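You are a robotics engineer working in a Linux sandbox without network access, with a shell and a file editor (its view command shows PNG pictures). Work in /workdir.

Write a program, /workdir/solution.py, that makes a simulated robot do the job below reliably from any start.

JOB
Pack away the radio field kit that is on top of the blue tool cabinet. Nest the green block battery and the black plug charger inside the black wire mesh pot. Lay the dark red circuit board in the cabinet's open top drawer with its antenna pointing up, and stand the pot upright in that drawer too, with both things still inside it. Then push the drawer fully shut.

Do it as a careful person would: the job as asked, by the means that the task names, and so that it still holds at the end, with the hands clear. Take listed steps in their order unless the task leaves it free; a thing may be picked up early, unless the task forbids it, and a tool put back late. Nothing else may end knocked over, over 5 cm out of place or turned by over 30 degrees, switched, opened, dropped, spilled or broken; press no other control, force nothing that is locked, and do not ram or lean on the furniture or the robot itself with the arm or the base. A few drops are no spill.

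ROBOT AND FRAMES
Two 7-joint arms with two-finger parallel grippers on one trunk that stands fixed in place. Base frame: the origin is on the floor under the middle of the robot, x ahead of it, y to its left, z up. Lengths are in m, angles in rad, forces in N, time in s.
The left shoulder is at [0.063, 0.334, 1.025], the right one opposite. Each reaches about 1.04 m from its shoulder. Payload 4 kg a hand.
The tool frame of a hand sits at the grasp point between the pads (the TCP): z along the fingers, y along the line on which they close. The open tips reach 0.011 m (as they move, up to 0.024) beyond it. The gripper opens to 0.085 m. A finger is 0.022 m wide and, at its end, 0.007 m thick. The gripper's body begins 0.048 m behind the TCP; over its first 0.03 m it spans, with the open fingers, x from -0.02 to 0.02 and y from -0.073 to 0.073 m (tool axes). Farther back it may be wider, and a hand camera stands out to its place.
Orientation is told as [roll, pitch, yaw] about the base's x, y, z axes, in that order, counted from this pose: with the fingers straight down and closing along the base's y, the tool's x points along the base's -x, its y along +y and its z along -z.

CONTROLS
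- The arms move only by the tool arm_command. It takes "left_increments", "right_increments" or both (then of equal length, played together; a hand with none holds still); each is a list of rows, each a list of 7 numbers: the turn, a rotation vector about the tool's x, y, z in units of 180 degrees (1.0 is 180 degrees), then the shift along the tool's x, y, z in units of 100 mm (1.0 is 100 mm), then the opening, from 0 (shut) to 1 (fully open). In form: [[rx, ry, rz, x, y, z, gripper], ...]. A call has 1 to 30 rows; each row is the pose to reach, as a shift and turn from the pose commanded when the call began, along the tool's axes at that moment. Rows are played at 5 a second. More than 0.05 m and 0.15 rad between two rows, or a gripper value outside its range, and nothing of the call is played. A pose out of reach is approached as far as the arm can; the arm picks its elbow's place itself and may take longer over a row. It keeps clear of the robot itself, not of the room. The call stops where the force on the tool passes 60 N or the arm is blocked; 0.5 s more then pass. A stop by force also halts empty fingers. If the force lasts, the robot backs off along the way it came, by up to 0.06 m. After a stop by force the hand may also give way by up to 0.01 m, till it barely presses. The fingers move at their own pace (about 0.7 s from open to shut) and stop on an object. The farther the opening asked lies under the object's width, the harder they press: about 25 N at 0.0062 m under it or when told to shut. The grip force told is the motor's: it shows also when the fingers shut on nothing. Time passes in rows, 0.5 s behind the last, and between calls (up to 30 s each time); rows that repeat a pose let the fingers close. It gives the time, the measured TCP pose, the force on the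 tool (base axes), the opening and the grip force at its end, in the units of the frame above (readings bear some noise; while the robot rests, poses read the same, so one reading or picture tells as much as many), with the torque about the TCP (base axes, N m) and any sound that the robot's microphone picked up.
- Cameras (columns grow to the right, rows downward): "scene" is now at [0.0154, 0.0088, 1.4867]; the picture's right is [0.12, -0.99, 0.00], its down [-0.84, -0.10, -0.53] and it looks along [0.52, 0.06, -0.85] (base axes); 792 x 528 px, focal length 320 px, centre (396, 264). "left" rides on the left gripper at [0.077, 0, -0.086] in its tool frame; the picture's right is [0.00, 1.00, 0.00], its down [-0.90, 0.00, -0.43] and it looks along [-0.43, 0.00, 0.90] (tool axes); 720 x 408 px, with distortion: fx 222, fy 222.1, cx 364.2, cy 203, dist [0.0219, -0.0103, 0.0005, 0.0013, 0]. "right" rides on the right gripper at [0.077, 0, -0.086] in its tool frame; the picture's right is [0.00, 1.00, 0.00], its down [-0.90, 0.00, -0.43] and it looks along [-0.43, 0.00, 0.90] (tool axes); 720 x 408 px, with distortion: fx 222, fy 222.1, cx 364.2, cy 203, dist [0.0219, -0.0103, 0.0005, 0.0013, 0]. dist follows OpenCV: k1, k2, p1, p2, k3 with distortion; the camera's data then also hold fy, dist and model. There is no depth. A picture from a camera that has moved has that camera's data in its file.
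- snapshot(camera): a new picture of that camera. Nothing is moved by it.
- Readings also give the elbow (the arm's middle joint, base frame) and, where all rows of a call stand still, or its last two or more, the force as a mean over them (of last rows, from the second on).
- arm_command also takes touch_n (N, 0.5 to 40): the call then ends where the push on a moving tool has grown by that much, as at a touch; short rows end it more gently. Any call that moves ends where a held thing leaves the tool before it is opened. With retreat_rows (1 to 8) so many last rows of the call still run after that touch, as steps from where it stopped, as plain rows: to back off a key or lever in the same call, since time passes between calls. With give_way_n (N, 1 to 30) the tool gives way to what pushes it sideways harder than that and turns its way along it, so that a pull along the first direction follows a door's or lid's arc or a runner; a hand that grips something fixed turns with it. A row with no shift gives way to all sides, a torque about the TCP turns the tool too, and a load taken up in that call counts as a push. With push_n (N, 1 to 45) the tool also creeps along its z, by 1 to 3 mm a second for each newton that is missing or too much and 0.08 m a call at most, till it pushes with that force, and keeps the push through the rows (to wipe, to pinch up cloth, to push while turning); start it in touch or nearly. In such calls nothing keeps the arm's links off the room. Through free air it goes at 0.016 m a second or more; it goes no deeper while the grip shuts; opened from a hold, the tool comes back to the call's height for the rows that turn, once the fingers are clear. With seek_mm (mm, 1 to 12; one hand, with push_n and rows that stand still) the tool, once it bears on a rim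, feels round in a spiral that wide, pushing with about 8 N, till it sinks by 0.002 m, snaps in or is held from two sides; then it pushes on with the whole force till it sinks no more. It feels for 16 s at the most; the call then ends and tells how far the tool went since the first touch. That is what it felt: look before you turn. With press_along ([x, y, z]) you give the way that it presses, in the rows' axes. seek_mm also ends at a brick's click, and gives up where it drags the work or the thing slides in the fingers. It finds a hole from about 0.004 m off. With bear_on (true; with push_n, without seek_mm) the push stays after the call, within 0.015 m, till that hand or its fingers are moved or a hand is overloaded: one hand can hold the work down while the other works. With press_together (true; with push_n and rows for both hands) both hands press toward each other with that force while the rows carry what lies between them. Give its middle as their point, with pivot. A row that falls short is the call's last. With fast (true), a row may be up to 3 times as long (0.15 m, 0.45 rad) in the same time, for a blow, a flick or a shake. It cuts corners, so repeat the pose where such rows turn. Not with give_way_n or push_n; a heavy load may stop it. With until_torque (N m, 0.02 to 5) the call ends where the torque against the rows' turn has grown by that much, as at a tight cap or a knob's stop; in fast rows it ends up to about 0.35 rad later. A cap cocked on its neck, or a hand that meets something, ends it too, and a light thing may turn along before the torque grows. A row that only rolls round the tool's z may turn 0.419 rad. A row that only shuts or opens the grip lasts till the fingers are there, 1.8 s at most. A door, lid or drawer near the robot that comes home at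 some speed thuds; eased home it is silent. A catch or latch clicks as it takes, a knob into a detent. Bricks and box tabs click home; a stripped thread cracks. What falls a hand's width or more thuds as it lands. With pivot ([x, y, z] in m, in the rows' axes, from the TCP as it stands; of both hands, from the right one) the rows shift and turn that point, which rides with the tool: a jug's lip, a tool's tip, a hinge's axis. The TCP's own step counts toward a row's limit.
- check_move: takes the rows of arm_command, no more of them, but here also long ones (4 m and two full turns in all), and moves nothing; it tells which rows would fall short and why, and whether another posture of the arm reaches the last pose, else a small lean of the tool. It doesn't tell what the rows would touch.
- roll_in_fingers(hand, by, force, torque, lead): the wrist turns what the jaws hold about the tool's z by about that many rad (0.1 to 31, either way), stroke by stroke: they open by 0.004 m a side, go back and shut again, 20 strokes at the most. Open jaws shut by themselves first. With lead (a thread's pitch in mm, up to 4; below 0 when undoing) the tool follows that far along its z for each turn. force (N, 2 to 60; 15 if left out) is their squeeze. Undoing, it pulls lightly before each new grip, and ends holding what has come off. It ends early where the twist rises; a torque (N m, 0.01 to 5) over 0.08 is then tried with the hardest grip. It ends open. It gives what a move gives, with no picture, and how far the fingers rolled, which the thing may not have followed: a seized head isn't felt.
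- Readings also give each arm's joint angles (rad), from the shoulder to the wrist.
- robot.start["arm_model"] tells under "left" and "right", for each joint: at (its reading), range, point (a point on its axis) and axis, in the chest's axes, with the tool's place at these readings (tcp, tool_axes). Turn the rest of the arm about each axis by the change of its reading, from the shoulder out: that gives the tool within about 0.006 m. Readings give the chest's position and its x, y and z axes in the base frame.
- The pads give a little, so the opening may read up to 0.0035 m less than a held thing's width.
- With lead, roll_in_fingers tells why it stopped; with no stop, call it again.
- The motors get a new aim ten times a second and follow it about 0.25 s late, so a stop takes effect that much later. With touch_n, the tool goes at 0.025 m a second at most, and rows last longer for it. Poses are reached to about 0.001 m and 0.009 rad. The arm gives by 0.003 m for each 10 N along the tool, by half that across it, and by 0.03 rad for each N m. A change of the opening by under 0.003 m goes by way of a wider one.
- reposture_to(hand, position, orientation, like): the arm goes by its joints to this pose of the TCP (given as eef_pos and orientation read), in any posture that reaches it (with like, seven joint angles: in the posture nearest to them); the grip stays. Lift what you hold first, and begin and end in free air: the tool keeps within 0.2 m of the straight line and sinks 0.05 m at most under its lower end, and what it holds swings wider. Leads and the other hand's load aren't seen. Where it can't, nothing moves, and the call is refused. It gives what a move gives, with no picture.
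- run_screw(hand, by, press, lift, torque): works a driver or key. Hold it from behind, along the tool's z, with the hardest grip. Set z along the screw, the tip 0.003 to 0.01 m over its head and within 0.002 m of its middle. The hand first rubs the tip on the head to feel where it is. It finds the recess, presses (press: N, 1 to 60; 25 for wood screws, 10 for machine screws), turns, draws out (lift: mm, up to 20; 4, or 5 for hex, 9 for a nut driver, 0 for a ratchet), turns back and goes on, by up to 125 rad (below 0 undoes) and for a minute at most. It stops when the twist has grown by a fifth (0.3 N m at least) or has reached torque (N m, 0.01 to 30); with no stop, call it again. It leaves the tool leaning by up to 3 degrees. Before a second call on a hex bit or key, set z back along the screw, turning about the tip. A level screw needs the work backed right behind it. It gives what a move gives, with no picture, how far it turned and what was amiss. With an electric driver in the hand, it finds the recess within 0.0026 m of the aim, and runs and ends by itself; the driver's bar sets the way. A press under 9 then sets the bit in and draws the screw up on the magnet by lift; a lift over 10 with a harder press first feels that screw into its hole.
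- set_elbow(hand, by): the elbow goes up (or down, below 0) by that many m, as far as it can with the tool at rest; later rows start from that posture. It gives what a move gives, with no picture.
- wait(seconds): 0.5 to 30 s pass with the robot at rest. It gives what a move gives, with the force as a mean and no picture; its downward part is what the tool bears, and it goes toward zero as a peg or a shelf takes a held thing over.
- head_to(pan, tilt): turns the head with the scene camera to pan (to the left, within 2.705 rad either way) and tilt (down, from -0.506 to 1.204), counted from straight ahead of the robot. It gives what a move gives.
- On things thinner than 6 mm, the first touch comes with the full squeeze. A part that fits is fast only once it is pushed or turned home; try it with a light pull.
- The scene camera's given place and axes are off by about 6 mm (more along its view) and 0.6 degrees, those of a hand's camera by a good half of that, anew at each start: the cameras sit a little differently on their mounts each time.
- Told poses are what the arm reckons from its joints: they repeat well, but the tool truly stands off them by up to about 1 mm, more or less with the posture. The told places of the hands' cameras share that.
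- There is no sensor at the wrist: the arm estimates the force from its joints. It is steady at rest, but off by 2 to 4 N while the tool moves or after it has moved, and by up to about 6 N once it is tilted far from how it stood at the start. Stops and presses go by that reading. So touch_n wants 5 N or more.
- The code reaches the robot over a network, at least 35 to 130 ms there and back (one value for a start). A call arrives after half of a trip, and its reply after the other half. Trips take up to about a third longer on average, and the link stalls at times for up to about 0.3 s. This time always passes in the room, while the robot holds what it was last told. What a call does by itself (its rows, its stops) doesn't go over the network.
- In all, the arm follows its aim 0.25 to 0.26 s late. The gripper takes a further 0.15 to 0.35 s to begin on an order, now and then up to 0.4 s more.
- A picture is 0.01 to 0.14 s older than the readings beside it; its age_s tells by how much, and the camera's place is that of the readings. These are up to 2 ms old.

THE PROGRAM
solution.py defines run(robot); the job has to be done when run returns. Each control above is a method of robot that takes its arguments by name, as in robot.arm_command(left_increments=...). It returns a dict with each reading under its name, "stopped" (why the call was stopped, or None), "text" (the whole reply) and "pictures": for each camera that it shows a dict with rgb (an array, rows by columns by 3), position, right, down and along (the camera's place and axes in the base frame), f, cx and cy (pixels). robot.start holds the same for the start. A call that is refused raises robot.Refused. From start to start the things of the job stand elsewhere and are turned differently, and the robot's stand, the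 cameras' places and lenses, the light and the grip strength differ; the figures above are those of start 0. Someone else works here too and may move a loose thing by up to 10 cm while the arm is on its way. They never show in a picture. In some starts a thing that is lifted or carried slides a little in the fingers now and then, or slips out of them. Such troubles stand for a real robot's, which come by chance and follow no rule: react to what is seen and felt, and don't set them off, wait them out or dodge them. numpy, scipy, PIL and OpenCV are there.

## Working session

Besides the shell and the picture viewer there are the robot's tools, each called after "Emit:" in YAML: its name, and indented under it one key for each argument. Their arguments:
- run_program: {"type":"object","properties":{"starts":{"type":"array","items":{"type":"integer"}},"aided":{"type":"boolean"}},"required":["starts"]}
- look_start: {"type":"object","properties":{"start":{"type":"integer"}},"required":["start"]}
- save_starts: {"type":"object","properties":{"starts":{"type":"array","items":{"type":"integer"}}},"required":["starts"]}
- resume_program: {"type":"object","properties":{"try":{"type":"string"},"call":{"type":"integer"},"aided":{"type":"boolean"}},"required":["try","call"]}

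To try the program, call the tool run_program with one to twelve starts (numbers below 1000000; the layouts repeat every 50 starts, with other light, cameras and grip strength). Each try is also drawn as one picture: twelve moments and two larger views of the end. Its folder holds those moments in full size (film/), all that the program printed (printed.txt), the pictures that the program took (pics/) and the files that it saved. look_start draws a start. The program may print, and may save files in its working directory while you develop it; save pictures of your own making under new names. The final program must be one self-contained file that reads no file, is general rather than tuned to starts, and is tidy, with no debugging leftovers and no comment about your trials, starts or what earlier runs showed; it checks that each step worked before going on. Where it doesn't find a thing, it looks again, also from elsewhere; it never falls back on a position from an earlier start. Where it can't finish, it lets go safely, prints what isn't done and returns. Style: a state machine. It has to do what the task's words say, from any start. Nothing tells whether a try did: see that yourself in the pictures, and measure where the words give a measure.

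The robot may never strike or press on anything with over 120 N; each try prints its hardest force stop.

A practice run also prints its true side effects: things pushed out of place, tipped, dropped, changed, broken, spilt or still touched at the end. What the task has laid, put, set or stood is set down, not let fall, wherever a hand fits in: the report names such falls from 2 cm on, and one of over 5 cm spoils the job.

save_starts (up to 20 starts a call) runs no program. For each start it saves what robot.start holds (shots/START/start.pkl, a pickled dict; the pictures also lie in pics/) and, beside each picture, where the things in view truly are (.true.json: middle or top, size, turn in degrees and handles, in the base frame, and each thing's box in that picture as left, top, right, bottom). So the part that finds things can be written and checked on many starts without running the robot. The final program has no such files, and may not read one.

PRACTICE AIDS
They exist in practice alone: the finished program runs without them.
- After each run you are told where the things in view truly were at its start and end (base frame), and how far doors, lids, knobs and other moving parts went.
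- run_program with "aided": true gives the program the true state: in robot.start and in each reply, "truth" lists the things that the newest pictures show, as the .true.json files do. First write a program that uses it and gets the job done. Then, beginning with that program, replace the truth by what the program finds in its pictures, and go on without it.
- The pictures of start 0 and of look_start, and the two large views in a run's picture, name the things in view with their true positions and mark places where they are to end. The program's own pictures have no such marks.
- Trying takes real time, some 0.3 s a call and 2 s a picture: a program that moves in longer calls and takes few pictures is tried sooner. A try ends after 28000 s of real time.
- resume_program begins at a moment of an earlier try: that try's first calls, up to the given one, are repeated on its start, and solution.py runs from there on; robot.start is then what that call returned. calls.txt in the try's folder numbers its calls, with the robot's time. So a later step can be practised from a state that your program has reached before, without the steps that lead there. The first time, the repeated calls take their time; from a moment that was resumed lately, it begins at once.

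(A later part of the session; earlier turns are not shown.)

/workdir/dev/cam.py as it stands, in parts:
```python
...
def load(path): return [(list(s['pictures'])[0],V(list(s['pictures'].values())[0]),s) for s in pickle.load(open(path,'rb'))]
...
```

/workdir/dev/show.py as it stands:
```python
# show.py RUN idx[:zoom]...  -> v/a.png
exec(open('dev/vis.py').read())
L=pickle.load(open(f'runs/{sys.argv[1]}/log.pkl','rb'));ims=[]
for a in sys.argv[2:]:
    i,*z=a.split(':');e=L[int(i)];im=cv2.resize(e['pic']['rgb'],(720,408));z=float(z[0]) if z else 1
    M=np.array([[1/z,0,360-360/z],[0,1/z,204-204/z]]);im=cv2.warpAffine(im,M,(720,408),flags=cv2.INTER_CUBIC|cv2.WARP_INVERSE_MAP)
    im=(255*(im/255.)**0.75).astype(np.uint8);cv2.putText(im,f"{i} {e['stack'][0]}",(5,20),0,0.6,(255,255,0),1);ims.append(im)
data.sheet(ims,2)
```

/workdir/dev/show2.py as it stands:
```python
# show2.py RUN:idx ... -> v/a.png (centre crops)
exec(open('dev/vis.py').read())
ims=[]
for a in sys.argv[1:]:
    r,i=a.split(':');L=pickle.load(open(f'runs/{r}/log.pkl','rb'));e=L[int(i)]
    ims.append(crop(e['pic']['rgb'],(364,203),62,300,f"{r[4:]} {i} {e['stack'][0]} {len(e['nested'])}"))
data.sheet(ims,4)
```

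Emit:
run_program:
  starts: [1032,1033,1034,1035,1037,1038,1039,2009,2012,2017,2022,2023]
  aided: true

```text
start 1032: the program ran to its end; ended at 341 s after 167 calls; force stops 0; side effects: none; picture: runs/025_start1032/film.png
truly, at the start (base frame, m): block battery middle [0.864, 0.123, 0.874], turned 2.0 degrees; pen pot middle [0.689, -0.053, 0.899], turned 178.0 degrees; plug charger middle [0.778, 0.061, 0.862], turned 55.0 degrees; dark red radio development board middle [0.68, -0.296, 0.858], turned 134.0 degrees; top tool cabinet drawer inside top [0.616, -0.04, 0.706], turned -90.0 degrees; top tool cabinet drawer middle [0.519, -0.04, 0.741], slid to 0.2 (shut 0.0, open 0.375); stub antenna middle [0.683, -0.242, 0.896], turned 134.0 degrees; radio module middle [0.685, -0.257, 0.867], turned 134.0 degrees; TARE key middle [0.561, 0.397, 0.822], slid to -0.0 (shut 0.0, open 0.002); empty beaker middle [0.8, 0.16, 0.897], turned -90.0 degrees
truly, at the end (base frame, m): block battery middle [0.756, -0.013, 0.719], turned -37.0 degrees; pen pot middle [0.743, -0.005, 0.755], turned -169.0 degrees; plug charger middle [0.734, 0.001, 0.732], turned -153.0 degrees; dark red radio development board middle [0.709, -0.215, 0.714], turned 179.0 degrees; top tool cabinet drawer middle [0.719, -0.04, 0.741], slid to -0.0 (shut 0.0, open 0.375); TARE key middle [0.561, 0.397, 0.822], slid to -0.0 (shut 0.0, open 0.002)
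truly, parts that move: top tool cabinet drawer slides from 0 (shut) to 375 (open) mm: 200 at the start, -0 to 200 on the way, -0 at the end; TARE key slides from 0 (shut) to 2 (open) mm: -0 at the start, -0 to -0 on the way, -0 at the end; hot plate switch turns from -12 (shut) to 12 (open) degrees: -12 at the start, -12 to -12 on the way, -12 at the end; hot plate heat knob turns from -120 (shut) to 120 (open) degrees: -0 at the start, -0 to -0 on the way, -0 at the end; hot plate cooling rotor turns from 0 (shut) to 360 (open) degrees: 0 at the start, 0 to 0 on the way, 0 at the end
   locate 4 battery n4 s0.04 e2.2
   locate 4 charger n4 s0.09 e1.1
The battery is on a handier spot.
The battery is in the pot.
   locate 13 charger n1 s0.00 enan
   locate 14 charger n1 s0.00 enan
The charger is in the pot.
The circuit board is in the drawer.
The pot is in the drawer.
The drawer is shut, and the job is done.
steps 44 pics 26 ['drawer -0.007999999999999998']

start 1033: the program ran to its end; ended at 286 s after 140 calls; force stops 0; side effects: none; picture: runs/025_start1033/film.png
truly, at the start (base frame, m): block battery middle [0.8, 0.23, 0.874], turned 16.0 degrees; pen pot middle [0.686, 0.016, 0.899], turned 25.0 degrees; plug charger middle [0.696, 0.164, 0.862], turned 140.0 degrees; dark red radio development board middle [0.656, -0.134, 0.858], turned 174.0 degrees; top tool cabinet drawer inside top [0.616, -0.04, 0.706], turned -90.0 degrees; top tool cabinet drawer middle [0.519, -0.04, 0.741], slid to 0.2 (shut 0.0, open 0.375); stub antenna middle [0.622, -0.09, 0.896], turned 174.0 degrees; radio module middle [0.634, -0.1, 0.867], turned 174.0 degrees; TARE key middle [0.561, 0.397, 0.822], slid to -0.0 (shut 0.0, open 0.002)
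truly, at the end (base frame, m): block battery middle [0.731, 0.019, 0.719], turned 40.0 degrees; pen pot middle [0.741, 0.031, 0.755], turned 10.0 degrees; plug charger middle [0.744, 0.033, 0.739], turned -140.0 degrees; dark red radio development board middle [0.706, -0.179, 0.714], turned -171.0 degrees; top tool cabinet drawer middle [0.719, -0.04, 0.741], slid to 0.0 (shut 0.0, open 0.375); TARE key middle [0.561, 0.397, 0.822], slid to -0.0 (shut 0.0, open 0.002)
truly, parts that move: top tool cabinet drawer slides from 0 (shut) to 375 (open) mm: 200 at the start, -0 to 200 on the way, 0 at the end; TARE key slides from 0 (shut) to 2 (open) mm: -0 at the start, -0 to -0 on the way, -0 at the end; hot plate switch turns from -12 (shut) to 12 (open) degrees: -12 at the start, -12 to -12 on the way, -12 at the end; hot plate heat knob turns from -120 (shut) to 120 (open) degrees: -0 at the start, -0 to -0 on the way, -0 at the end; hot plate cooling rotor turns from 0 (shut) to 360 (open) degrees: 0 at the start, 0 to 0 on the way, 0 at the end; second tool cabinet drawer slides from 0 (shut) to 375 (open) mm: 0 at the start, 0 to 0 on the way, 0 at the end
The battery is in the pot.
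The charger is in the pot.
The circuit board is in the drawer.
The pot is in the drawer.
The drawer is shut, and the job is done.
steps 37 pics 20 ['drawer -0.001999999999999993']

start 1034: the program ran to its end; ended at 267 s after 128 calls; force stops 0; side effects: none; picture: runs/025_start1034/film.png
truly, at the start (base frame, m): block battery middle [0.664, -0.039, 0.874], turned -126.0 degrees; pen pot middle [0.62, -0.11, 0.899], turned -90.0 degrees; plug charger middle [0.797, -0.014, 0.862], turned -137.0 degrees; dark red radio development board middle [0.612, -0.316, 0.858], turned 143.0 degrees; top tool cabinet drawer inside top [0.566, -0.09, 0.706], turned -90.0 degrees; top tool cabinet drawer middle [0.469, -0.09, 0.741], slid to 0.2 (shut 0.0, open 0.375); stub antenna middle [0.607, -0.261, 0.896], turned 143.0 degrees; empty beaker middle [0.75, 0.11, 0.897], turned -90.0 degrees; radio module middle [0.611, -0.276, 0.867], turned 143.0 degrees; TARE key middle [0.511, 0.347, 0.822], slid to -0.0 (shut 0.0, open 0.002)
truly, at the end (base frame, m): top tool cabinet drawer middle [0.669, -0.09, 0.741], slid to -0.0 (shut 0.0, open 0.375); TARE key middle [0.511, 0.347, 0.822], slid to -0.0 (shut 0.0, open 0.002); parts scale middle [0.565, 0.385, 0.811], turned -90.0 degrees; purple pasted board middle [0.565, 0.54, 0.801], turned -78.0 degrees
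truly, parts that move: top tool cabinet drawer slides from 0 (shut) to 375 (open) mm: 200 at the start, -0 to 200 on the way, -0 at the end; TARE key slides from 0 (shut) to 2 (open) mm: -0 at the start, -0 to -0 on the way, -0 at the end; hot plate switch turns from -12 (shut) to 12 (open) degrees: -12 at the start, -12 to -12 on the way, -12 at the end; hot plate heat knob turns from -120 (shut) to 120 (open) degrees: -0 at the start, -0 to -0 on the way, -0 at the end
The battery is in the pot.
The charger is in the pot.
The circuit board is in the drawer.
The pot is in the drawer.
The drawer is shut, and the job is done.
steps 37 pics 20 ['drawer -0.0009999999999999922']

start 1035: the program ran to its end; ended at 288 s after 136 calls; force stops 0; side effects: none; picture: runs/025_start1035/film.png
truly, at the start (base frame, m): block battery middle [0.823, 0.112, 0.874], turned -83.0 degrees; pen pot middle [0.635, 0.056, 0.899], turned -106.0 degrees; plug charger middle [0.638, 0.238, 0.862], turned -107.0 degrees; dark red radio development board middle [0.633, -0.218, 0.858], turned 149.0 degrees; top tool cabinet drawer inside top [0.566, 0.01, 0.706], turned -90.0 degrees; top tool cabinet drawer middle [0.469, 0.01, 0.741], slid to 0.2 (shut 0.0, open 0.375); stub antenna middle [0.621, -0.164, 0.896], turned 149.0 degrees; radio module middle [0.628, -0.178, 0.867], turned 149.0 degrees
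truly, at the end (base frame, m): block battery middle [0.692, 0.09, 0.719], turned 107.0 degrees; pen pot middle [0.691, 0.081, 0.755], turned -105.0 degrees; plug charger middle [0.687, 0.076, 0.742], turned 146.0 degrees; dark red radio development board middle [0.656, -0.127, 0.714], turned 179.0 degrees; top tool cabinet drawer middle [0.669, 0.01, 0.741], slid to -0.0 (shut 0.0, open 0.375); TARE key middle [0.511, 0.447, 0.822], slid to -0.0 (shut 0.0, open 0.002); parts scale middle [0.565, 0.485, 0.811], turned -90.0 degrees
truly, parts that move: top tool cabinet drawer slides from 0 (shut) to 375 (open) mm: 200 at the start, -0 to 200 on the way, -0 at the end; TARE key slides from 0 (shut) to 2 (open) mm: -0 at the start, -0 to -0 on the way, -0 at the end; hot plate switch turns from -12 (shut) to 12 (open) degrees: -12 at the start, -12 to -12 on the way, -12 at the end; hot plate heat knob turns from -120 (shut) to 120 (open) degrees: -0 at the start, -0 to -0 on the way, -0 at the end; hot plate cooling rotor turns from 0 (shut) to 360 (open) degrees: 0 at the start, 0 to 0 on the way, 0 at the end
The battery is in the pot.
The charger has been moved.
The charger is in the pot.
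The circuit board is in the drawer.
The pot is in the drawer.
The drawer is shut, and the job is done.
steps 39 pics 21 ['drawer 8.673617379884035e-18']

start 1037: the program ran to its end; ended at 296 s after 137 calls; force stops 0; side effects: none; picture: runs/025_start1037/film.png
truly, at the start (base frame, m): block battery middle [0.643, 0.249, 0.874], turned -29.0 degrees; pen pot middle [0.658, -0.027, 0.899], turned 42.0 degrees; plug charger middle [0.731, 0.08, 0.862], turned -92.0 degrees; dark red radio development board middle [0.673, -0.176, 0.858], turned 107.0 degrees; top tool cabinet drawer inside top [0.616, -0.04, 0.706], turned -90.0 degrees; top tool cabinet drawer middle [0.519, -0.04, 0.741], slid to 0.2 (shut 0.0, open 0.375); stub antenna middle [0.701, -0.128, 0.896], turned 107.0 degrees; radio module middle [0.696, -0.143, 0.867], turned 107.0 degrees; TARE key middle [0.561, 0.397, 0.822], slid to -0.0 (shut 0.0, open 0.002); empty beaker middle [0.8, 0.16, 0.897], turned -90.0 degrees
truly, at the end (base frame, m): block battery middle [0.737, 0.023, 0.719], turned 4.0 degrees; pen pot middle [0.739, 0.028, 0.755], turned 60.0 degrees; plug charger middle [0.736, 0.028, 0.74], turned 170.0 degrees; dark red radio development board middle [0.707, -0.183, 0.714], turned 2.0 degrees; top tool cabinet drawer middle [0.719, -0.04, 0.741], slid to -0.0 (shut 0.0, open 0.375); TARE key middle [0.561, 0.397, 0.822], slid to -0.0 (shut 0.0, open 0.002)
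truly, parts that move: top tool cabinet drawer slides from 0 (shut) to 375 (open) mm: 200 at the start, -0 to 200 on the way, -0 at the end; TARE key slides from 0 (shut) to 2 (open) mm: -0 at the start, -0 to -0 on the way, -0 at the end; hot plate switch turns from -12 (shut) to 12 (open) degrees: -12 at the start, -12 to -12 on the way, -12 at the end; hot plate heat knob turns from -120 (shut) to 120 (open) degrees: -0 at the start, -0 to -0 on the way, -0 at the end
The battery is in the pot.
The charger is in the pot.
The circuit board is in the drawer.
The pot is in the drawer.
The drawer is shut, and the job is done.
steps 37 pics 20 ['drawer -0.0014999999999999927']

start 1038: the program ran to its end; ended at 283 s after 136 calls; force stops 0; side effects: none; picture: runs/025_start1038/film.png
truly, at the start (base frame, m): block battery middle [0.799, 0.023, 0.874], turned -56.0 degrees; pen pot middle [0.638, -0.044, 0.899], turned -16.0 degrees; plug charger middle [0.682, 0.248, 0.862], turned 143.0 degrees; dark red radio development board middle [0.621, -0.268, 0.858], turned 56.0 degrees; top tool cabinet drawer inside top [0.566, -0.04, 0.706], turned -90.0 degrees; top tool cabinet drawer middle [0.469, -0.04, 0.741], slid to 0.2 (shut 0.0, open 0.375); stub antenna middle [0.675, -0.259, 0.896], turned 56.0 degrees
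truly, at the end (base frame, m): top tool cabinet drawer middle [0.669, -0.04, 0.741], slid to -0.0 (shut 0.0, open 0.375); TARE key middle [0.511, 0.397, 0.822], slid to -0.0 (shut 0.0, open 0.002); parts scale middle [0.565, 0.435, 0.811], turned -90.0 degrees
truly, parts that move: top tool cabinet drawer slides from 0 (shut) to 375 (open) mm: 200 at the start, -0 to 200 on the way, -0 at the end; TARE key slides from 0 (shut) to 2 (open) mm: -0 at the start, -0 to -0 on the way, -0 at the end; hot plate switch turns from -12 (shut) to 12 (open) degrees: -12 at the start, -12 to -12 on the way, -12 at the end; hot plate heat knob turns from -120 (shut) to 120 (open) degrees: -0 at the start, -0 to -0 on the way, -0 at the end; hot plate cooling rotor turns from 0 (shut) to 360 (open) degrees: 0 at the start, 0 to 0 on the way, 0 at the end
The battery is in the pot.
The charger is in the pot.
The circuit board is in the drawer.
The pot is in the drawer.
The drawer is shut, and the job is done.
steps 37 pics 20 ['drawer 8.673617379884035e-18']

start 1039: the program ran to its end; ended at 584 s after 281 calls; force stops 0; side effects: none; picture: runs/025_start1039/film.png
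truly, at the start (base frame, m): block battery middle [0.573, 0.133, 0.874], turned 161.0 degrees; pen pot middle [0.611, -0.053, 0.899], turned -171.0 degrees; plug charger middle [0.832, 0.117, 0.862], turned 174.0 degrees; dark red radio development board middle [0.604, -0.214, 0.859], turned 79.0 degrees; top tool cabinet drawer inside top [0.566, 0.01, 0.706], turned -90.0 degrees; top tool cabinet drawer middle [0.469, 0.01, 0.741], slid to 0.2 (shut 0.0, open 0.375); stub antenna middle [0.651, -0.184, 0.896], turned 79.0 degrees
truly, at the end (base frame, m): top tool cabinet drawer middle [0.669, 0.01, 0.741], slid to -0.0 (shut 0.0, open 0.375); TARE key middle [0.511, 0.447, 0.822], slid to -0.0 (shut 0.0, open 0.002); parts scale middle [0.565, 0.485, 0.811], turned -90.0 degrees
truly, parts that move: top tool cabinet drawer slides from 0 (shut) to 375 (open) mm: 200 at the start, -0 to 201.2 on the way, -0 at the end; TARE key slides from 0 (shut) to 2 (open) mm: -0 at the start, -0 to -0 on the way, -0 at the end; hot plate switch turns from -12 (shut) to 12 (open) degrees: -12 at the start, -12 to -12 on the way, -12 at the end; hot plate heat knob turns from -120 (shut) to 120 (open) degrees: -0 at the start, -0 to -0 on the way, -0 at the end; hot plate cooling rotor turns from 0 (shut) to 360 (open) degrees: 0 at the start, 0 to 0 on the way, 0 at the end
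  STOP 40 stopped in row 13 (left hand): the held thing left the tool; the commanded pose is now the
CARRY: the left arm did not get through: stopped in row 13 (left hand): the held thing left the tool; the commanded pose is now the measured one
The battery is on a handier spot.
The battery is in the pot.
The charger is in the pot.
The circuit board is in the drawer.
  STOP 184 stopped in row 2 (right hand): the held thing left the tool; the commanded pose is now the
CARRY: the right arm did not get through: stopped in row 2 (right hand): the held thing left the tool; the commanded pose is now the measured one
   locate 34 pot n6 s0.04 e10.6
   locate 35 pot n1 s0.00 e8.8
   locate 36 pot n1 s0.10 e9.1
   fit 37 pot 0.28 b2.6
   locate 38 pot n1 s0.01 e9.3
   locate 39 pot n1 s0.12 e9.5
   locate 40 pot n1 s-0.00 e9.5
   locate 41 pot n1 s0.10 e9.3
The pot is in the drawer.
The drawer is shut, and the job is done.
steps 64 pics 45 ['drawer -0.0004999999999999918']

start 2009: the program ran to its end; ended at 460 s after 230 calls; force stops 0; side effects: none; picture: runs/025_start2009/film.png
truly, at the start (base frame, m): block battery middle [0.886, -0.035, 0.874], turned 178.0 degrees; pen pot middle [0.799, -0.014, 0.899], turned -69.0 degrees; plug charger middle [0.901, 0.095, 0.862], turned 174.0 degrees; dark red radio development board middle [0.842, -0.19, 0.858], turned -179.0 degrees; top tool cabinet drawer inside top [0.766, 0.01, 0.706], turned -90.0 degrees; top tool cabinet drawer middle [0.669, 0.01, 0.741], slid to 0.2 (shut 0.0, open 0.375)
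truly, at the end (base frame, m): top tool cabinet drawer middle [0.869, 0.01, 0.741], slid to 0.0 (shut 0.0, open 0.375)
truly, parts that move: top tool cabinet drawer slides from 0 (shut) to 375 (open) mm: 200 at the start, -0 to 200 on the way, 0 at the end; TARE key slides from 0 (shut) to 2 (open) mm: -0 at the start, -0 to -0 on the way, -0 at the end; hot plate switch turns from -12 (shut) to 12 (open) degrees: -12 at the start, -12 to -12 on the way, -12 at the end; hot plate heat knob turns from -120 (shut) to 120 (open) degrees: -0 at the start, -0 to -0 on the way, -0 at the end; hot plate cooling rotor turns from 0 (shut) to 360 (open) degrees: 0 at the start, 0 to 0 on the way, 0 at the end; second tool cabinet drawer slides from 0 (shut) to 375 (open) mm: 0 at the start, 0 to 0 on the way, 0 at the end
The pot is on a handier spot.
   locate 8 battery n1 s0.27 e4.2
   fit 9 circuit board 0.31 b3.6
   locate 11 battery n1 s0.27 e4.3
  STOP 77 stopped in row 1 (left hand): the held thing left the tool; the commanded pose is now the 
NEST: the left arm did not get through: stopped in row 1 (left hand): the held thing left the tool; the commanded pose is now the measured one
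   locate 19 battery n6 s0.00 enan
The charger is in the pot.
The circuit board is in the drawer.
CHECK: the charger does not show in the pot
The drawer is shut, and the job is done.
steps 53 pics 38 ['drawer -0.001999999999999993']

start 2012: the program ran to its end; ended at 518 s after 248 calls; force stops 0; side effects: none; picture: runs/025_start2012/film.png
truly, at the start (base frame, m): block battery middle [0.736, 0.041, 0.874], turned 87.0 degrees; pen pot middle [0.642, -0.109, 0.899], turned -105.0 degrees; plug charger middle [0.81, 0.202, 0.862], turned 66.0 degrees; dark red radio development board middle [0.637, -0.273, 0.858], turned -3.0 degrees; top tool cabinet drawer inside top [0.566, -0.09, 0.706], turned -90.0 degrees; top tool cabinet drawer middle [0.469, -0.09, 0.741], slid to 0.2 (shut 0.0, open 0.375); stub antenna middle [0.673, -0.315, 0.896], turned -3.0 degrees; radio module middle [0.66, -0.306, 0.867], turned -3.0 degrees; TARE key middle [0.511, 0.347, 0.822], slid to -0.0 (shut 0.0, open 0.002)
truly, at the end (base frame, m): top tool cabinet drawer middle [0.669, -0.09, 0.741], slid to -0.0 (shut 0.0, open 0.375); TARE key middle [0.511, 0.347, 0.822], slid to -0.0 (shut 0.0, open 0.002); parts scale middle [0.565, 0.385, 0.811], turned -90.0 degrees
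truly, parts that move: top tool cabinet drawer slides from 0 (shut) to 375 (open) mm: 200 at the start, -0 to 200 on the way, -0 at the end; TARE key slides from 0 (shut) to 2 (open) mm: -0 at the start, -0 to -0 on the way, -0 at the end; hot plate switch turns from -12 (shut) to 12 (open) degrees: -12 at the start, -12 to -12 on the way, -12 at the end; hot plate heat knob turns from -120 (shut) to 120 (open) degrees: -0 at the start, -0 to -0 on the way, -0 at the end; BTN1 button slides from 0 (shut) to 1 (open) mm: -0 at the start, -0 to -0 on the way, -0 at the end; hot plate cooling rotor turns from 0 (shut) to 360 (open) degrees: 0 at the start, 0 to 0 on the way, 0 at the end
   fit 5 charger 0.12 b1.7
The battery is in the pot.
The charger is on a handier spot.
The charger is in the pot.
  STOP 118 stopped in row 7 (right hand): the held thing left the tool; the commanded pose is now the
CARRY: the right arm did not get through: stopped in row 7 (right hand): the held thing left the tool; the commanded pose is now the measured one
  STOP 164 stopped in row 4 (right hand): the held thing left the tool; the commanded pose is now the
CARRY: the right arm did not get through: stopped in row 4 (right hand): the held thing left the tool; the commanded pose is now the measured one
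The circuit board is in the drawer.
The pot is in the drawer.
The drawer is shut, and the job is done.
steps 63 pics 41 ['drawer -0.001999999999999993']

start 2017: the program ran to its end; ended at 393 s after 194 calls; force stops 0; side effects: none; picture: runs/025_start2017/film.png
truly, at the start (base frame, m): block battery middle [0.543, -0.021, 0.874], turned 106.0 degrees; pen pot middle [0.768, 0.004, 0.899], turned 0.0 degrees; plug charger middle [0.634, -0.006, 0.862], turned -62.0 degrees; dark red radio development board middle [0.566, -0.266, 0.858], turned -41.0 degrees; top tool cabinet drawer inside top [0.516, -0.09, 0.706], turned -90.0 degrees; top tool cabinet drawer middle [0.419, -0.09, 0.741], slid to 0.2 (shut 0.0, open 0.375); stub antenna middle [0.569, -0.321, 0.896], turned -41.0 degrees; TARE key middle [0.461, 0.347, 0.822], slid to -0.0 (shut 0.0, open 0.002); radio module middle [0.565, -0.306, 0.867], turned -41.0 degrees
truly, at the end (base frame, m): top tool cabinet drawer middle [0.619, -0.09, 0.741], slid to 0.0 (shut 0.0, open 0.375); TARE key middle [0.461, 0.347, 0.822], slid to -0.0 (shut 0.0, open 0.002); parts scale middle [0.515, 0.385, 0.811], turned -90.0 degrees; purple pasted board middle [0.515, 0.54, 0.801], turned -78.0 degrees
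truly, parts that move: top tool cabinet drawer slides from 0 (shut) to 375 (open) mm: 200 at the start, -0 to 200 on the way, 0 at the end; TARE key slides from 0 (shut) to 2 (open) mm: -0 at the start, -0 to -0 on the way, -0 at the end; hot plate switch turns from -12 (shut) to 12 (open) degrees: -12 at the start, -12 to -12 on the way, -12 at the end; hot plate heat knob turns from -120 (shut) to 120 (open) degrees: -0 at the start, -0 to -0 on the way, -0 at the end; hot plate cooling rotor turns from 0 (shut) to 360 (open) degrees: 0 at the start, 0 to 0 on the way, 0 at the end
The battery is in the pot.
   fit 10 pot 0.07 b0.6
The charger is in the pot.
  STOP 104 stopped in row 3 (right hand): the held thing left the tool; the commanded pose is now the
CARRY: the right arm did not get through: stopped in row 3 (right hand): the held thing left the tool; the commanded pose is now the measured one
The circuit board is in the drawer.
The pot is in the drawer.
The drawer is shut, and the job is done.
steps 49 pics 31 ['drawer -0.0004999999999999918']

start 2022: the program ran to its end; ended at 310 s after 149 calls; force stops 0; side effects: none; picture: runs/025_start2022/film.png
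truly, at the start (base frame, m): block battery middle [0.859, 0.027, 0.874], turned 174.0 degrees; pen pot middle [0.767, 0.029, 0.899], turned 8.0 degrees; plug charger middle [0.815, 0.198, 0.862], turned 101.0 degrees; dark red radio development board middle [0.782, -0.241, 0.858], turned 81.0 degrees; top tool cabinet drawer inside top [0.716, -0.04, 0.706], turned -90.0 degrees; top tool cabinet drawer middle [0.619, -0.04, 0.741], slid to 0.2 (shut 0.0, open 0.375)
truly, at the end (base frame, m): block battery middle [0.858, -0.004, 0.724], turned 58.0 degrees; pen pot middle [0.84, -0.007, 0.755], turned 27.0 degrees; plug charger middle [0.831, 0.005, 0.741], turned 56.0 degrees; dark red radio development board middle [0.822, -0.214, 0.714], turned 156.0 degrees; top tool cabinet drawer middle [0.819, -0.04, 0.741], slid to -0.0 (shut 0.0, open 0.375)
truly, parts that move: top tool cabinet drawer slides from 0 (shut) to 375 (open) mm: 200 at the start, -0 to 200 on the way, -0 at the end; TARE key slides from 0 (shut) to 2 (open) mm: -0 at the start, -0 to -0 on the way, -0 at the end; hot plate switch turns from -12 (shut) to 12 (open) degrees: -12 at the start, -12 to -12 on the way, -12 at the end; hot plate heat knob turns from -120 (shut) to 120 (open) degrees: -0 at the start, -0 to -0 on the way, -0 at the end; hot plate cooling rotor turns from 0 (shut) to 360 (open) degrees: 0 at the start, 0 to 0 on the way, 0 at the end; second tool cabinet drawer slides from 0 (shut) to 375 (open) mm: 0 at the start, 0 to 0 on the way, 0 at the end
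The pot is on a handier spot.
The battery is in the pot.
The charger is in the pot.
The circuit board is in the drawer.
The pot is in the drawer.
The drawer is shut, and the job is done.
steps 44 pics 23 ['drawer -0.0004999999999999918']

start 2023: the program ran to its end; ended at 376 s after 174 calls; force stops 0; side effects: none; picture: runs/025_start2023/film.png
truly, at the start (base frame, m): block battery middle [0.963, 0.076, 0.874], turned 74.0 degrees; pen pot middle [0.764, -0.034, 0.899], turned -79.0 degrees; plug charger middle [0.806, 0.204, 0.862], turned 110.0 degrees; dark red radio development board middle [0.813, -0.224, 0.858], turned -3.0 degrees; top tool cabinet drawer inside top [0.716, -0.04, 0.706], turned -90.0 degrees; top tool cabinet drawer middle [0.619, -0.04, 0.741], slid to 0.2 (shut 0.0, open 0.375)
truly, at the end (base frame, m): block battery middle [0.839, 0.036, 0.719], turned -107.0 degrees; pen pot middle [0.838, 0.031, 0.755], turned -78.0 degrees; plug charger middle [0.84, 0.044, 0.759], turned 74.0 degrees; dark red radio development board middle [0.805, -0.18, 0.714], turned 146.0 degrees; top tool cabinet drawer middle [0.819, -0.04, 0.741], slid to -0.0 (shut 0.0, open 0.375)
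truly, parts that move: top tool cabinet drawer slides from 0 (shut) to 375 (open) mm: 200 at the start, -0 to 200 on the way, -0 at the end; TARE key slides from 0 (shut) to 2 (open) mm: -0 at the start, -0 to -0 on the way, -0 at the end; hot plate switch turns from -12 (shut) to 12 (open) degrees: -12 at the start, -12 to -12 on the way, -12 at the end; hot plate heat knob turns from -120 (shut) to 120 (open) degrees: -0 at the start, -0 to -0 on the way, -0 at the end; hot plate cooling rotor turns from 0 (shut) to 360 (open) degrees: 0 at the start, 0 to 0 on the way, 0 at the end
The battery is on a handier spot.
The battery is in the pot.
The charger has been moved.
The charger is in the pot.
The circuit board is in the drawer.
The pot is in the drawer.
The drawer is shut, and the job is done.
steps 48 pics 25 ['drawer -0.0004999999999999918']
```

```bash
cd /workdir && tail -42 runs/025_start1039/trace.txt; python3 dev/show.py 025_start1039 27:1.5 35:2 36:2 37:1 41:2 42:1; python3 - <<'E'
import pickle
L=pickle.load(open('/workdir/runs/025_start1039/log.pkl','rb'))
for i in range(26,45):
    t=L[i]['truth'];print(i,L[i]['stack'][0],[(k[:6],t[k]['centre'],t[k]['tilt']) for k in ('pen pot','plug charger','block battery') if k in t])
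E
```

```text
set_down calls 164-169 t366 cpu0 circuit board right drawer_places c0>1 w0.0703
locate 26 circuit board n1 s0.30 e1.1
check calls 169-172 t372 cpu1 circuit board right drawer_places c0>1 w0.0852
choose calls 172-172 t372 cpu3 pot right drawer_places c0>1 w0.0852
locate 27 pot n1 s0.23 e0.9
fit 27 pot 0.67 b3.0
inspect calls 172-176 t382 cpu2 pot right drawer_places c0>1 w0.0852
fit 28 pot 0.72 b2.5
reach calls 176-179 t386 cpu0 pot right drawer_places c0>1 w0.0281
grasp calls 179-182 t392 cpu0 pot right drawer_places c0>1 w0.0053
carry calls 182-184 t394 cpu0 pot right drawer_places c0>1 w0.0000
recover calls 184-186 t397 cpu0 pot right drawer_places c0>1 w0.0000
survey calls 186-214 t436 cpu3 pot right drawer_places c0>1 w0.0852
locate 34 circuit board n6 s0.15 e0.3
locate 34 pot n6 s0.04 e10.6
locate 34 battery n6 s0.00 enan
locate 34 charger n6 s0.00 enan
take_stock calls 214-214 t436 cpu12 pot right drawer_places c0>1 w0.0852
choose calls 214-214 t436 cpu3 pot left drawer_places c0>1 w0.0852
locate 35 pot n1 s0.00 e8.8
locate 36 pot n1 s0.10 e9.1
fit 36 pot 0.50 b3.0
inspect calls 214-224 t466 cpu3 pot left drawer_places c0>1 w0.0852
fit 37 pot 0.28 b2.6
reach calls 224-230 t478 cpu1 pot left drawer_places c0>1 w0.0281
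locate 38 pot n1 s0.01 e9.3
locate 39 pot n1 s0.12 e9.5
look_again calls 230-239 t492 cpu2 pot left drawer_places c0>1 w0.0852
choose calls 239-239 t492 cpu3 pot left drawer_places c0>1 w0.0852
locate 40 pot n1 s-0.00 e9.5
locate 41 pot n1 s0.10 e9.3
inspect calls 239-251 t516 cpu3 pot left drawer_places c0>1 w0.0852
reach calls 251-257 t528 cpu1 pot left drawer_places c0>1 w0.0283
grasp calls 257-260 t534 cpu0 pot left drawer_places c0>1 w0.0060
carry calls 260-262 t539 cpu0 pot left drawer_places c0>1 w0.0060
set_down calls 262-267 t549 cpu0 pot left drawer_places c0>1 w0.0161
locate 43 pot n1 s0.25 e2.6
check calls 267-270 t555 cpu1 pot left drawer_places c0>1 w0.0852
choose calls 270-270 t555 cpu0 pot left drawer_places c0>1 w0.0852
push calls 270-276 t575 cpu1 pot left drawer_places c0>1 w0.0000
drawer -0.0004999999999999918
check_drawer calls 276-281 t584 cpu1 pot left drawer_places c0>1 w0.0852
26 check [('pen po', [0.607, -0.055, 0.899], 0), ('plug c', [0.607, -0.046, 0.886], 62), ('block ', [0.611, -0.069, 0.863], 90)]
27 inspect [('pen po', [0.607, -0.055, 0.899], 0), ('plug c', [0.607, -0.046, 0.886], 62), ('block ', [0.611, -0.069, 0.863], 90)]
28 reach [('pen po', [0.607, -0.055, 0.899], 0), ('plug c', [0.607, -0.046, 0.886], 62), ('block ', [0.611, -0.069, 0.863], 90)]
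29 survey [('pen po', [0.576, -0.073, 0.905], 11), ('plug c', [0.576, -0.056, 0.891], 88), ('block ', [0.577, -0.084, 0.868], 101)]
30 survey [('pen po', [0.576, -0.073, 0.905], 11), ('plug c', [0.576, -0.056, 0.891], 88), ('block ', [0.577, -0.084, 0.868], 101)]
31 survey [('pen po', [0.576, -0.073, 0.905], 11), ('plug c', [0.576, -0.056, 0.891], 88), ('block ', [0.577, -0.084, 0.868], 101)]
32 survey [('pen po', [0.576, -0.073, 0.905], 11), ('plug c', [0.576, -0.056, 0.891], 88), ('block ', [0.577, -0.084, 0.868], 101)]
33 survey [('pen po', [0.576, -0.073, 0.905], 11), ('plug c', [0.576, -0.056, 0.891], 88), ('block ', [0.577, -0.084, 0.868], 101)]
34 survey [('pen po', [0.576, -0.073, 0.905], 11), ('plug c', [0.576, -0.056, 0.891], 88), ('block ', [0.577, -0.084, 0.868], 101)]
35 inspect [('pen po', [0.576, -0.073, 0.905], 11), ('plug c', [0.576, -0.056, 0.891], 88), ('block ', [0.577, -0.084, 0.868], 101)]
36 inspect [('pen po', [0.576, -0.073, 0.905], 11), ('plug c', [0.576, -0.056, 0.891], 88), ('block ', [0.577, -0.084, 0.868], 101)]
37 reach [('pen po', [0.576, -0.073, 0.905], 11), ('plug c', [0.576, -0.056, 0.891], 88), ('block ', [0.577, -0.084, 0.868], 101)]
38 look_again [('pen po', [0.576, -0.073, 0.905], 11), ('plug c', [0.576, -0.056, 0.891], 88), ('block ', [0.577, -0.084, 0.868], 101)]
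39 look_again [('pen po', [0.576, -0.073, 0.905], 11), ('plug c', [0.576, -0.056, 0.891], 88), ('block ', [0.577, -0.084, 0.868], 101)]
40 inspect [('pen po', [0.576, -0.073, 0.905], 11), ('plug c', [0.576, -0.056, 0.891], 88), ('block ', [0.577, -0.084, 0.868], 101)]
41 inspect [('pen po', [0.576, -0.073, 0.905], 11), ('plug c', [0.576, -0.056, 0.891], 88), ('block ', [0.577, -0.084, 0.868], 101)]
42 reach [('pen po', [0.576, -0.073, 0.905], 11), ('plug c', [0.576, -0.056, 0.891], 88), ('block ', [0.577, -0.084, 0.868], 101)]
43 check [('pen po', [0.482, 0.047, 0.755], 0), ('plug c', [0.485, 0.063, 0.741], 90), ('block ', [0.49, 0.035, 0.719], 90)]
44 check_drawer [('pen po', [0.69, 0.047, 0.755], 0), ('plug c', [0.693, 0.063, 0.741], 90), ('block ', [0.699, 0.035, 0.719], 90)]
```

View /workdir/v/a.png

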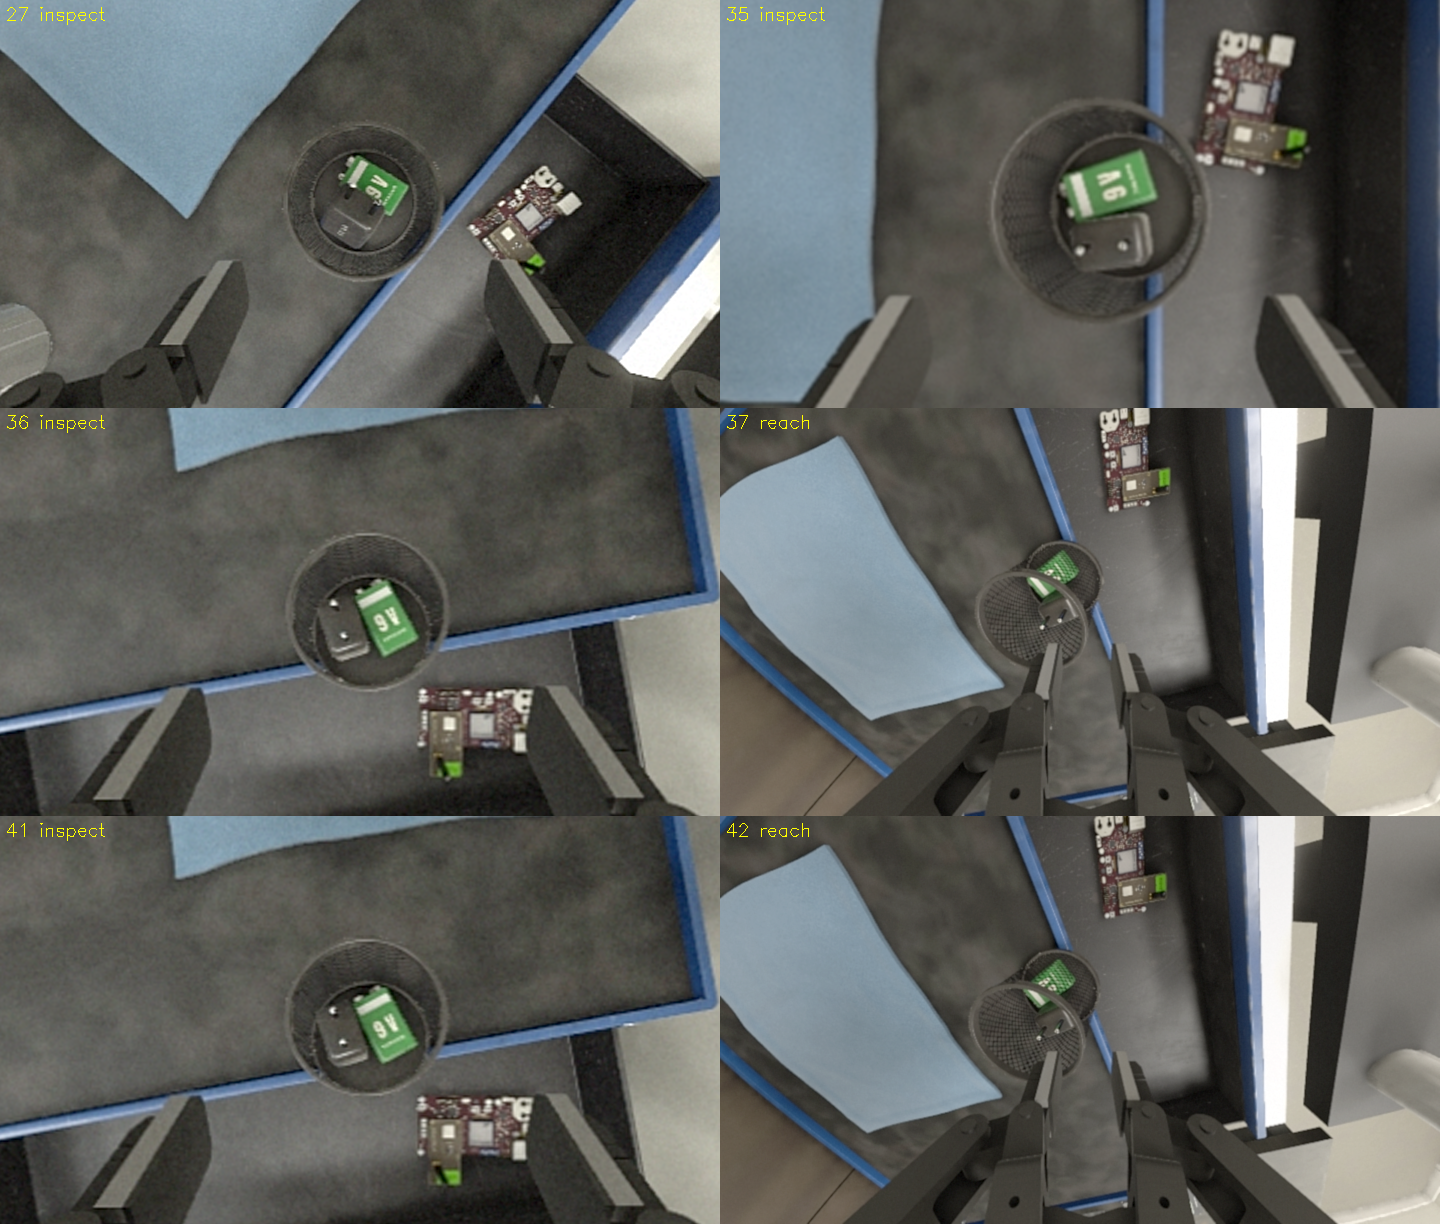

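```bash
cd /workdir && cat dev/slips.py; for p in 014 015 016 017 018 025; do python3 dev/slips.py $p; done 2>&1 | cut -c1-220; grep -n "check\|take_stock" runs/025_start2009/trace.txt; python3 dev/show2.py 025_start2009:20 025_start2009:24 025_start2009:28 025_start2009:30
```

```text
import pickle,glob,sys,numpy as np
for f in sorted(sum([glob.glob(f'runs/{a}*/calls.pkl') for a in sys.argv[1:]],[])):
    C=pickle.load(open(f,'rb'));g=None
    for i,c in enumerate(C):
        r=c[2]
        if len(c)>3 and c[3]=='grasp': g=r
        s=r.get('stopped')
        if s and ('left the' in s or 'leav' in s or 'lost' in s or 'touch_n' not in c[1]):
            side=max(('left','right'),key=lambda k:np.linalg.norm(np.array(r[k+'_eef_pos'])-g[k+'_eef_pos'])) if g else 'left'
            print(f[5:-10],i,c[3] if len(c)>3 else '',s[:80],'| since grasp',g and np.round((np.array(r[side+'_eef_pos'])-g[side+'_eef_pos'])*1000),g and round(r['clock']-g['clock'],1),'w',g and g[side+'_grip_width'],r[side+'_grip_width'])
014_start162 75  stopped in row 8 (right hand): the held thing left the tool; the commanded pose  | since grasp None None w None 0.0488
016_start136 32 carry stopped in row 10 (left hand): the held thing left the tool; the commanded pose  | since grasp [-49. -47.  94.] 4.5 w 0.0177 0.0
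016_start162 109 carry stopped in row 8 (right hand): the held thing left the tool; the commanded pose  | since grasp [-104.    2.   50.] 3.5 w 0.0604 0.0
016_start28 110 carry stopped in row 6 (right hand): the held thing left the tool; the commanded pose  | since grasp [ 0.  1. 49.] 2.1 w 0.0605 0.0
016_start73 46 recover stopped in row 2 (right hand): the held thing left the tool; the commanded pose  | since grasp [-207.   77.   18.] 19.8 w 0.0176 0.0
017_start1001 57 nest stopped in row 1 (right hand): the held thing left the tool; the commanded pose  | since grasp [   4. -168.  130.] 7.3 w 0.0264 0.0
017_start1002 67 carry stopped in row 8 (left hand): the held thing left the tool; the commanded pose i | since grasp [  -3. -224.  150.] 7.9 w 0.036 0.0
018_start1018 56 carry stopped in row 1 (left hand): the held thing left the tool; the commanded pose i | since grasp [  1.   1. 120.] 3.9 w 0.0175 0.0
018_start1018 126 carry stopped in row 12 (right hand): the held thing left the tool; the commanded pose | since grasp [-14.  14. 132.] 6.6 w 0.0361 0.0
018_start1021 94 carry stopped in row 4 (right hand): the held thing left the tool; the commanded pose  | since grasp [-25.  18.  49.] 3.0 w 0.0605 0.0
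018_start1029 30 carry stopped in row 8 (left hand): the held thing left the tool; the commanded pose i | since grasp [ 26. -98. 121.] 5.2 w 0.0177 0.0
018_start1031 33 carry stopped in row 9 (left hand): the held thing left the tool; the commanded pose i | since grasp [ -18. -100.  143.] 5.3 w 0.0175 0.0
025_start1039 39 carry stopped in row 13 (left hand): the held thing left the tool; the commanded pose  | since grasp [  27. -182.  130.] 9.3 w 0.0268 0.0
025_start1039 183 carry stopped in row 2 (right hand): the held thing left the tool; the commanded pose  | since grasp [-4.  5. 50.] 2.6 w 0.0053 0.0
025_start2009 76 nest stopped in row 1 (left hand): the held thing left the tool; the commanded pose i | since grasp [-72. 279. 126.] 17.2 w 0.0177 0.0
025_start2012 117 carry stopped in row 7 (right hand): the held thing left the tool; the commanded pose  | since grasp [-83.   4.  50.] 3.3 w 0.0605 0.0
025_start2012 163 carry stopped in row 4 (right hand): the held thing left the tool; the commanded pose  | since grasp [-27.  -1.  48.] 2.7 w 0.0605 0.0056
025_start2017 103 carry stopped in row 3 (right hand): the held thing left the tool; the commanded pose  | since grasp [-15.   5.  48.] 2.7 w 0.0604 0.0
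9:take_stock calls 22-22 t43 cpu7 
26:check calls 38-41 t85 cpu1 pot left top_places c1>3 w0.0853
59:take_stock calls 106-109 t209 cpu11 battery left nestings c0>6 w0.0853
74:check calls 129-134 t256 cpu1 charger left nestings c0>9 w0.0853
85:check calls 158-161 t310 cpu1 circuit board right drawer_places c3>3 w0.0853
96:check calls 180-183 t355 cpu1 pot left drawer_places c0>1 w0.0853
103:take_stock calls 208-208 t395 cpu11 pot left drawer_places c0>1 w0.0853
107:check_drawer calls 219-230 t460 cpu1 pot left drawer_places c0>1 w0.0853
```

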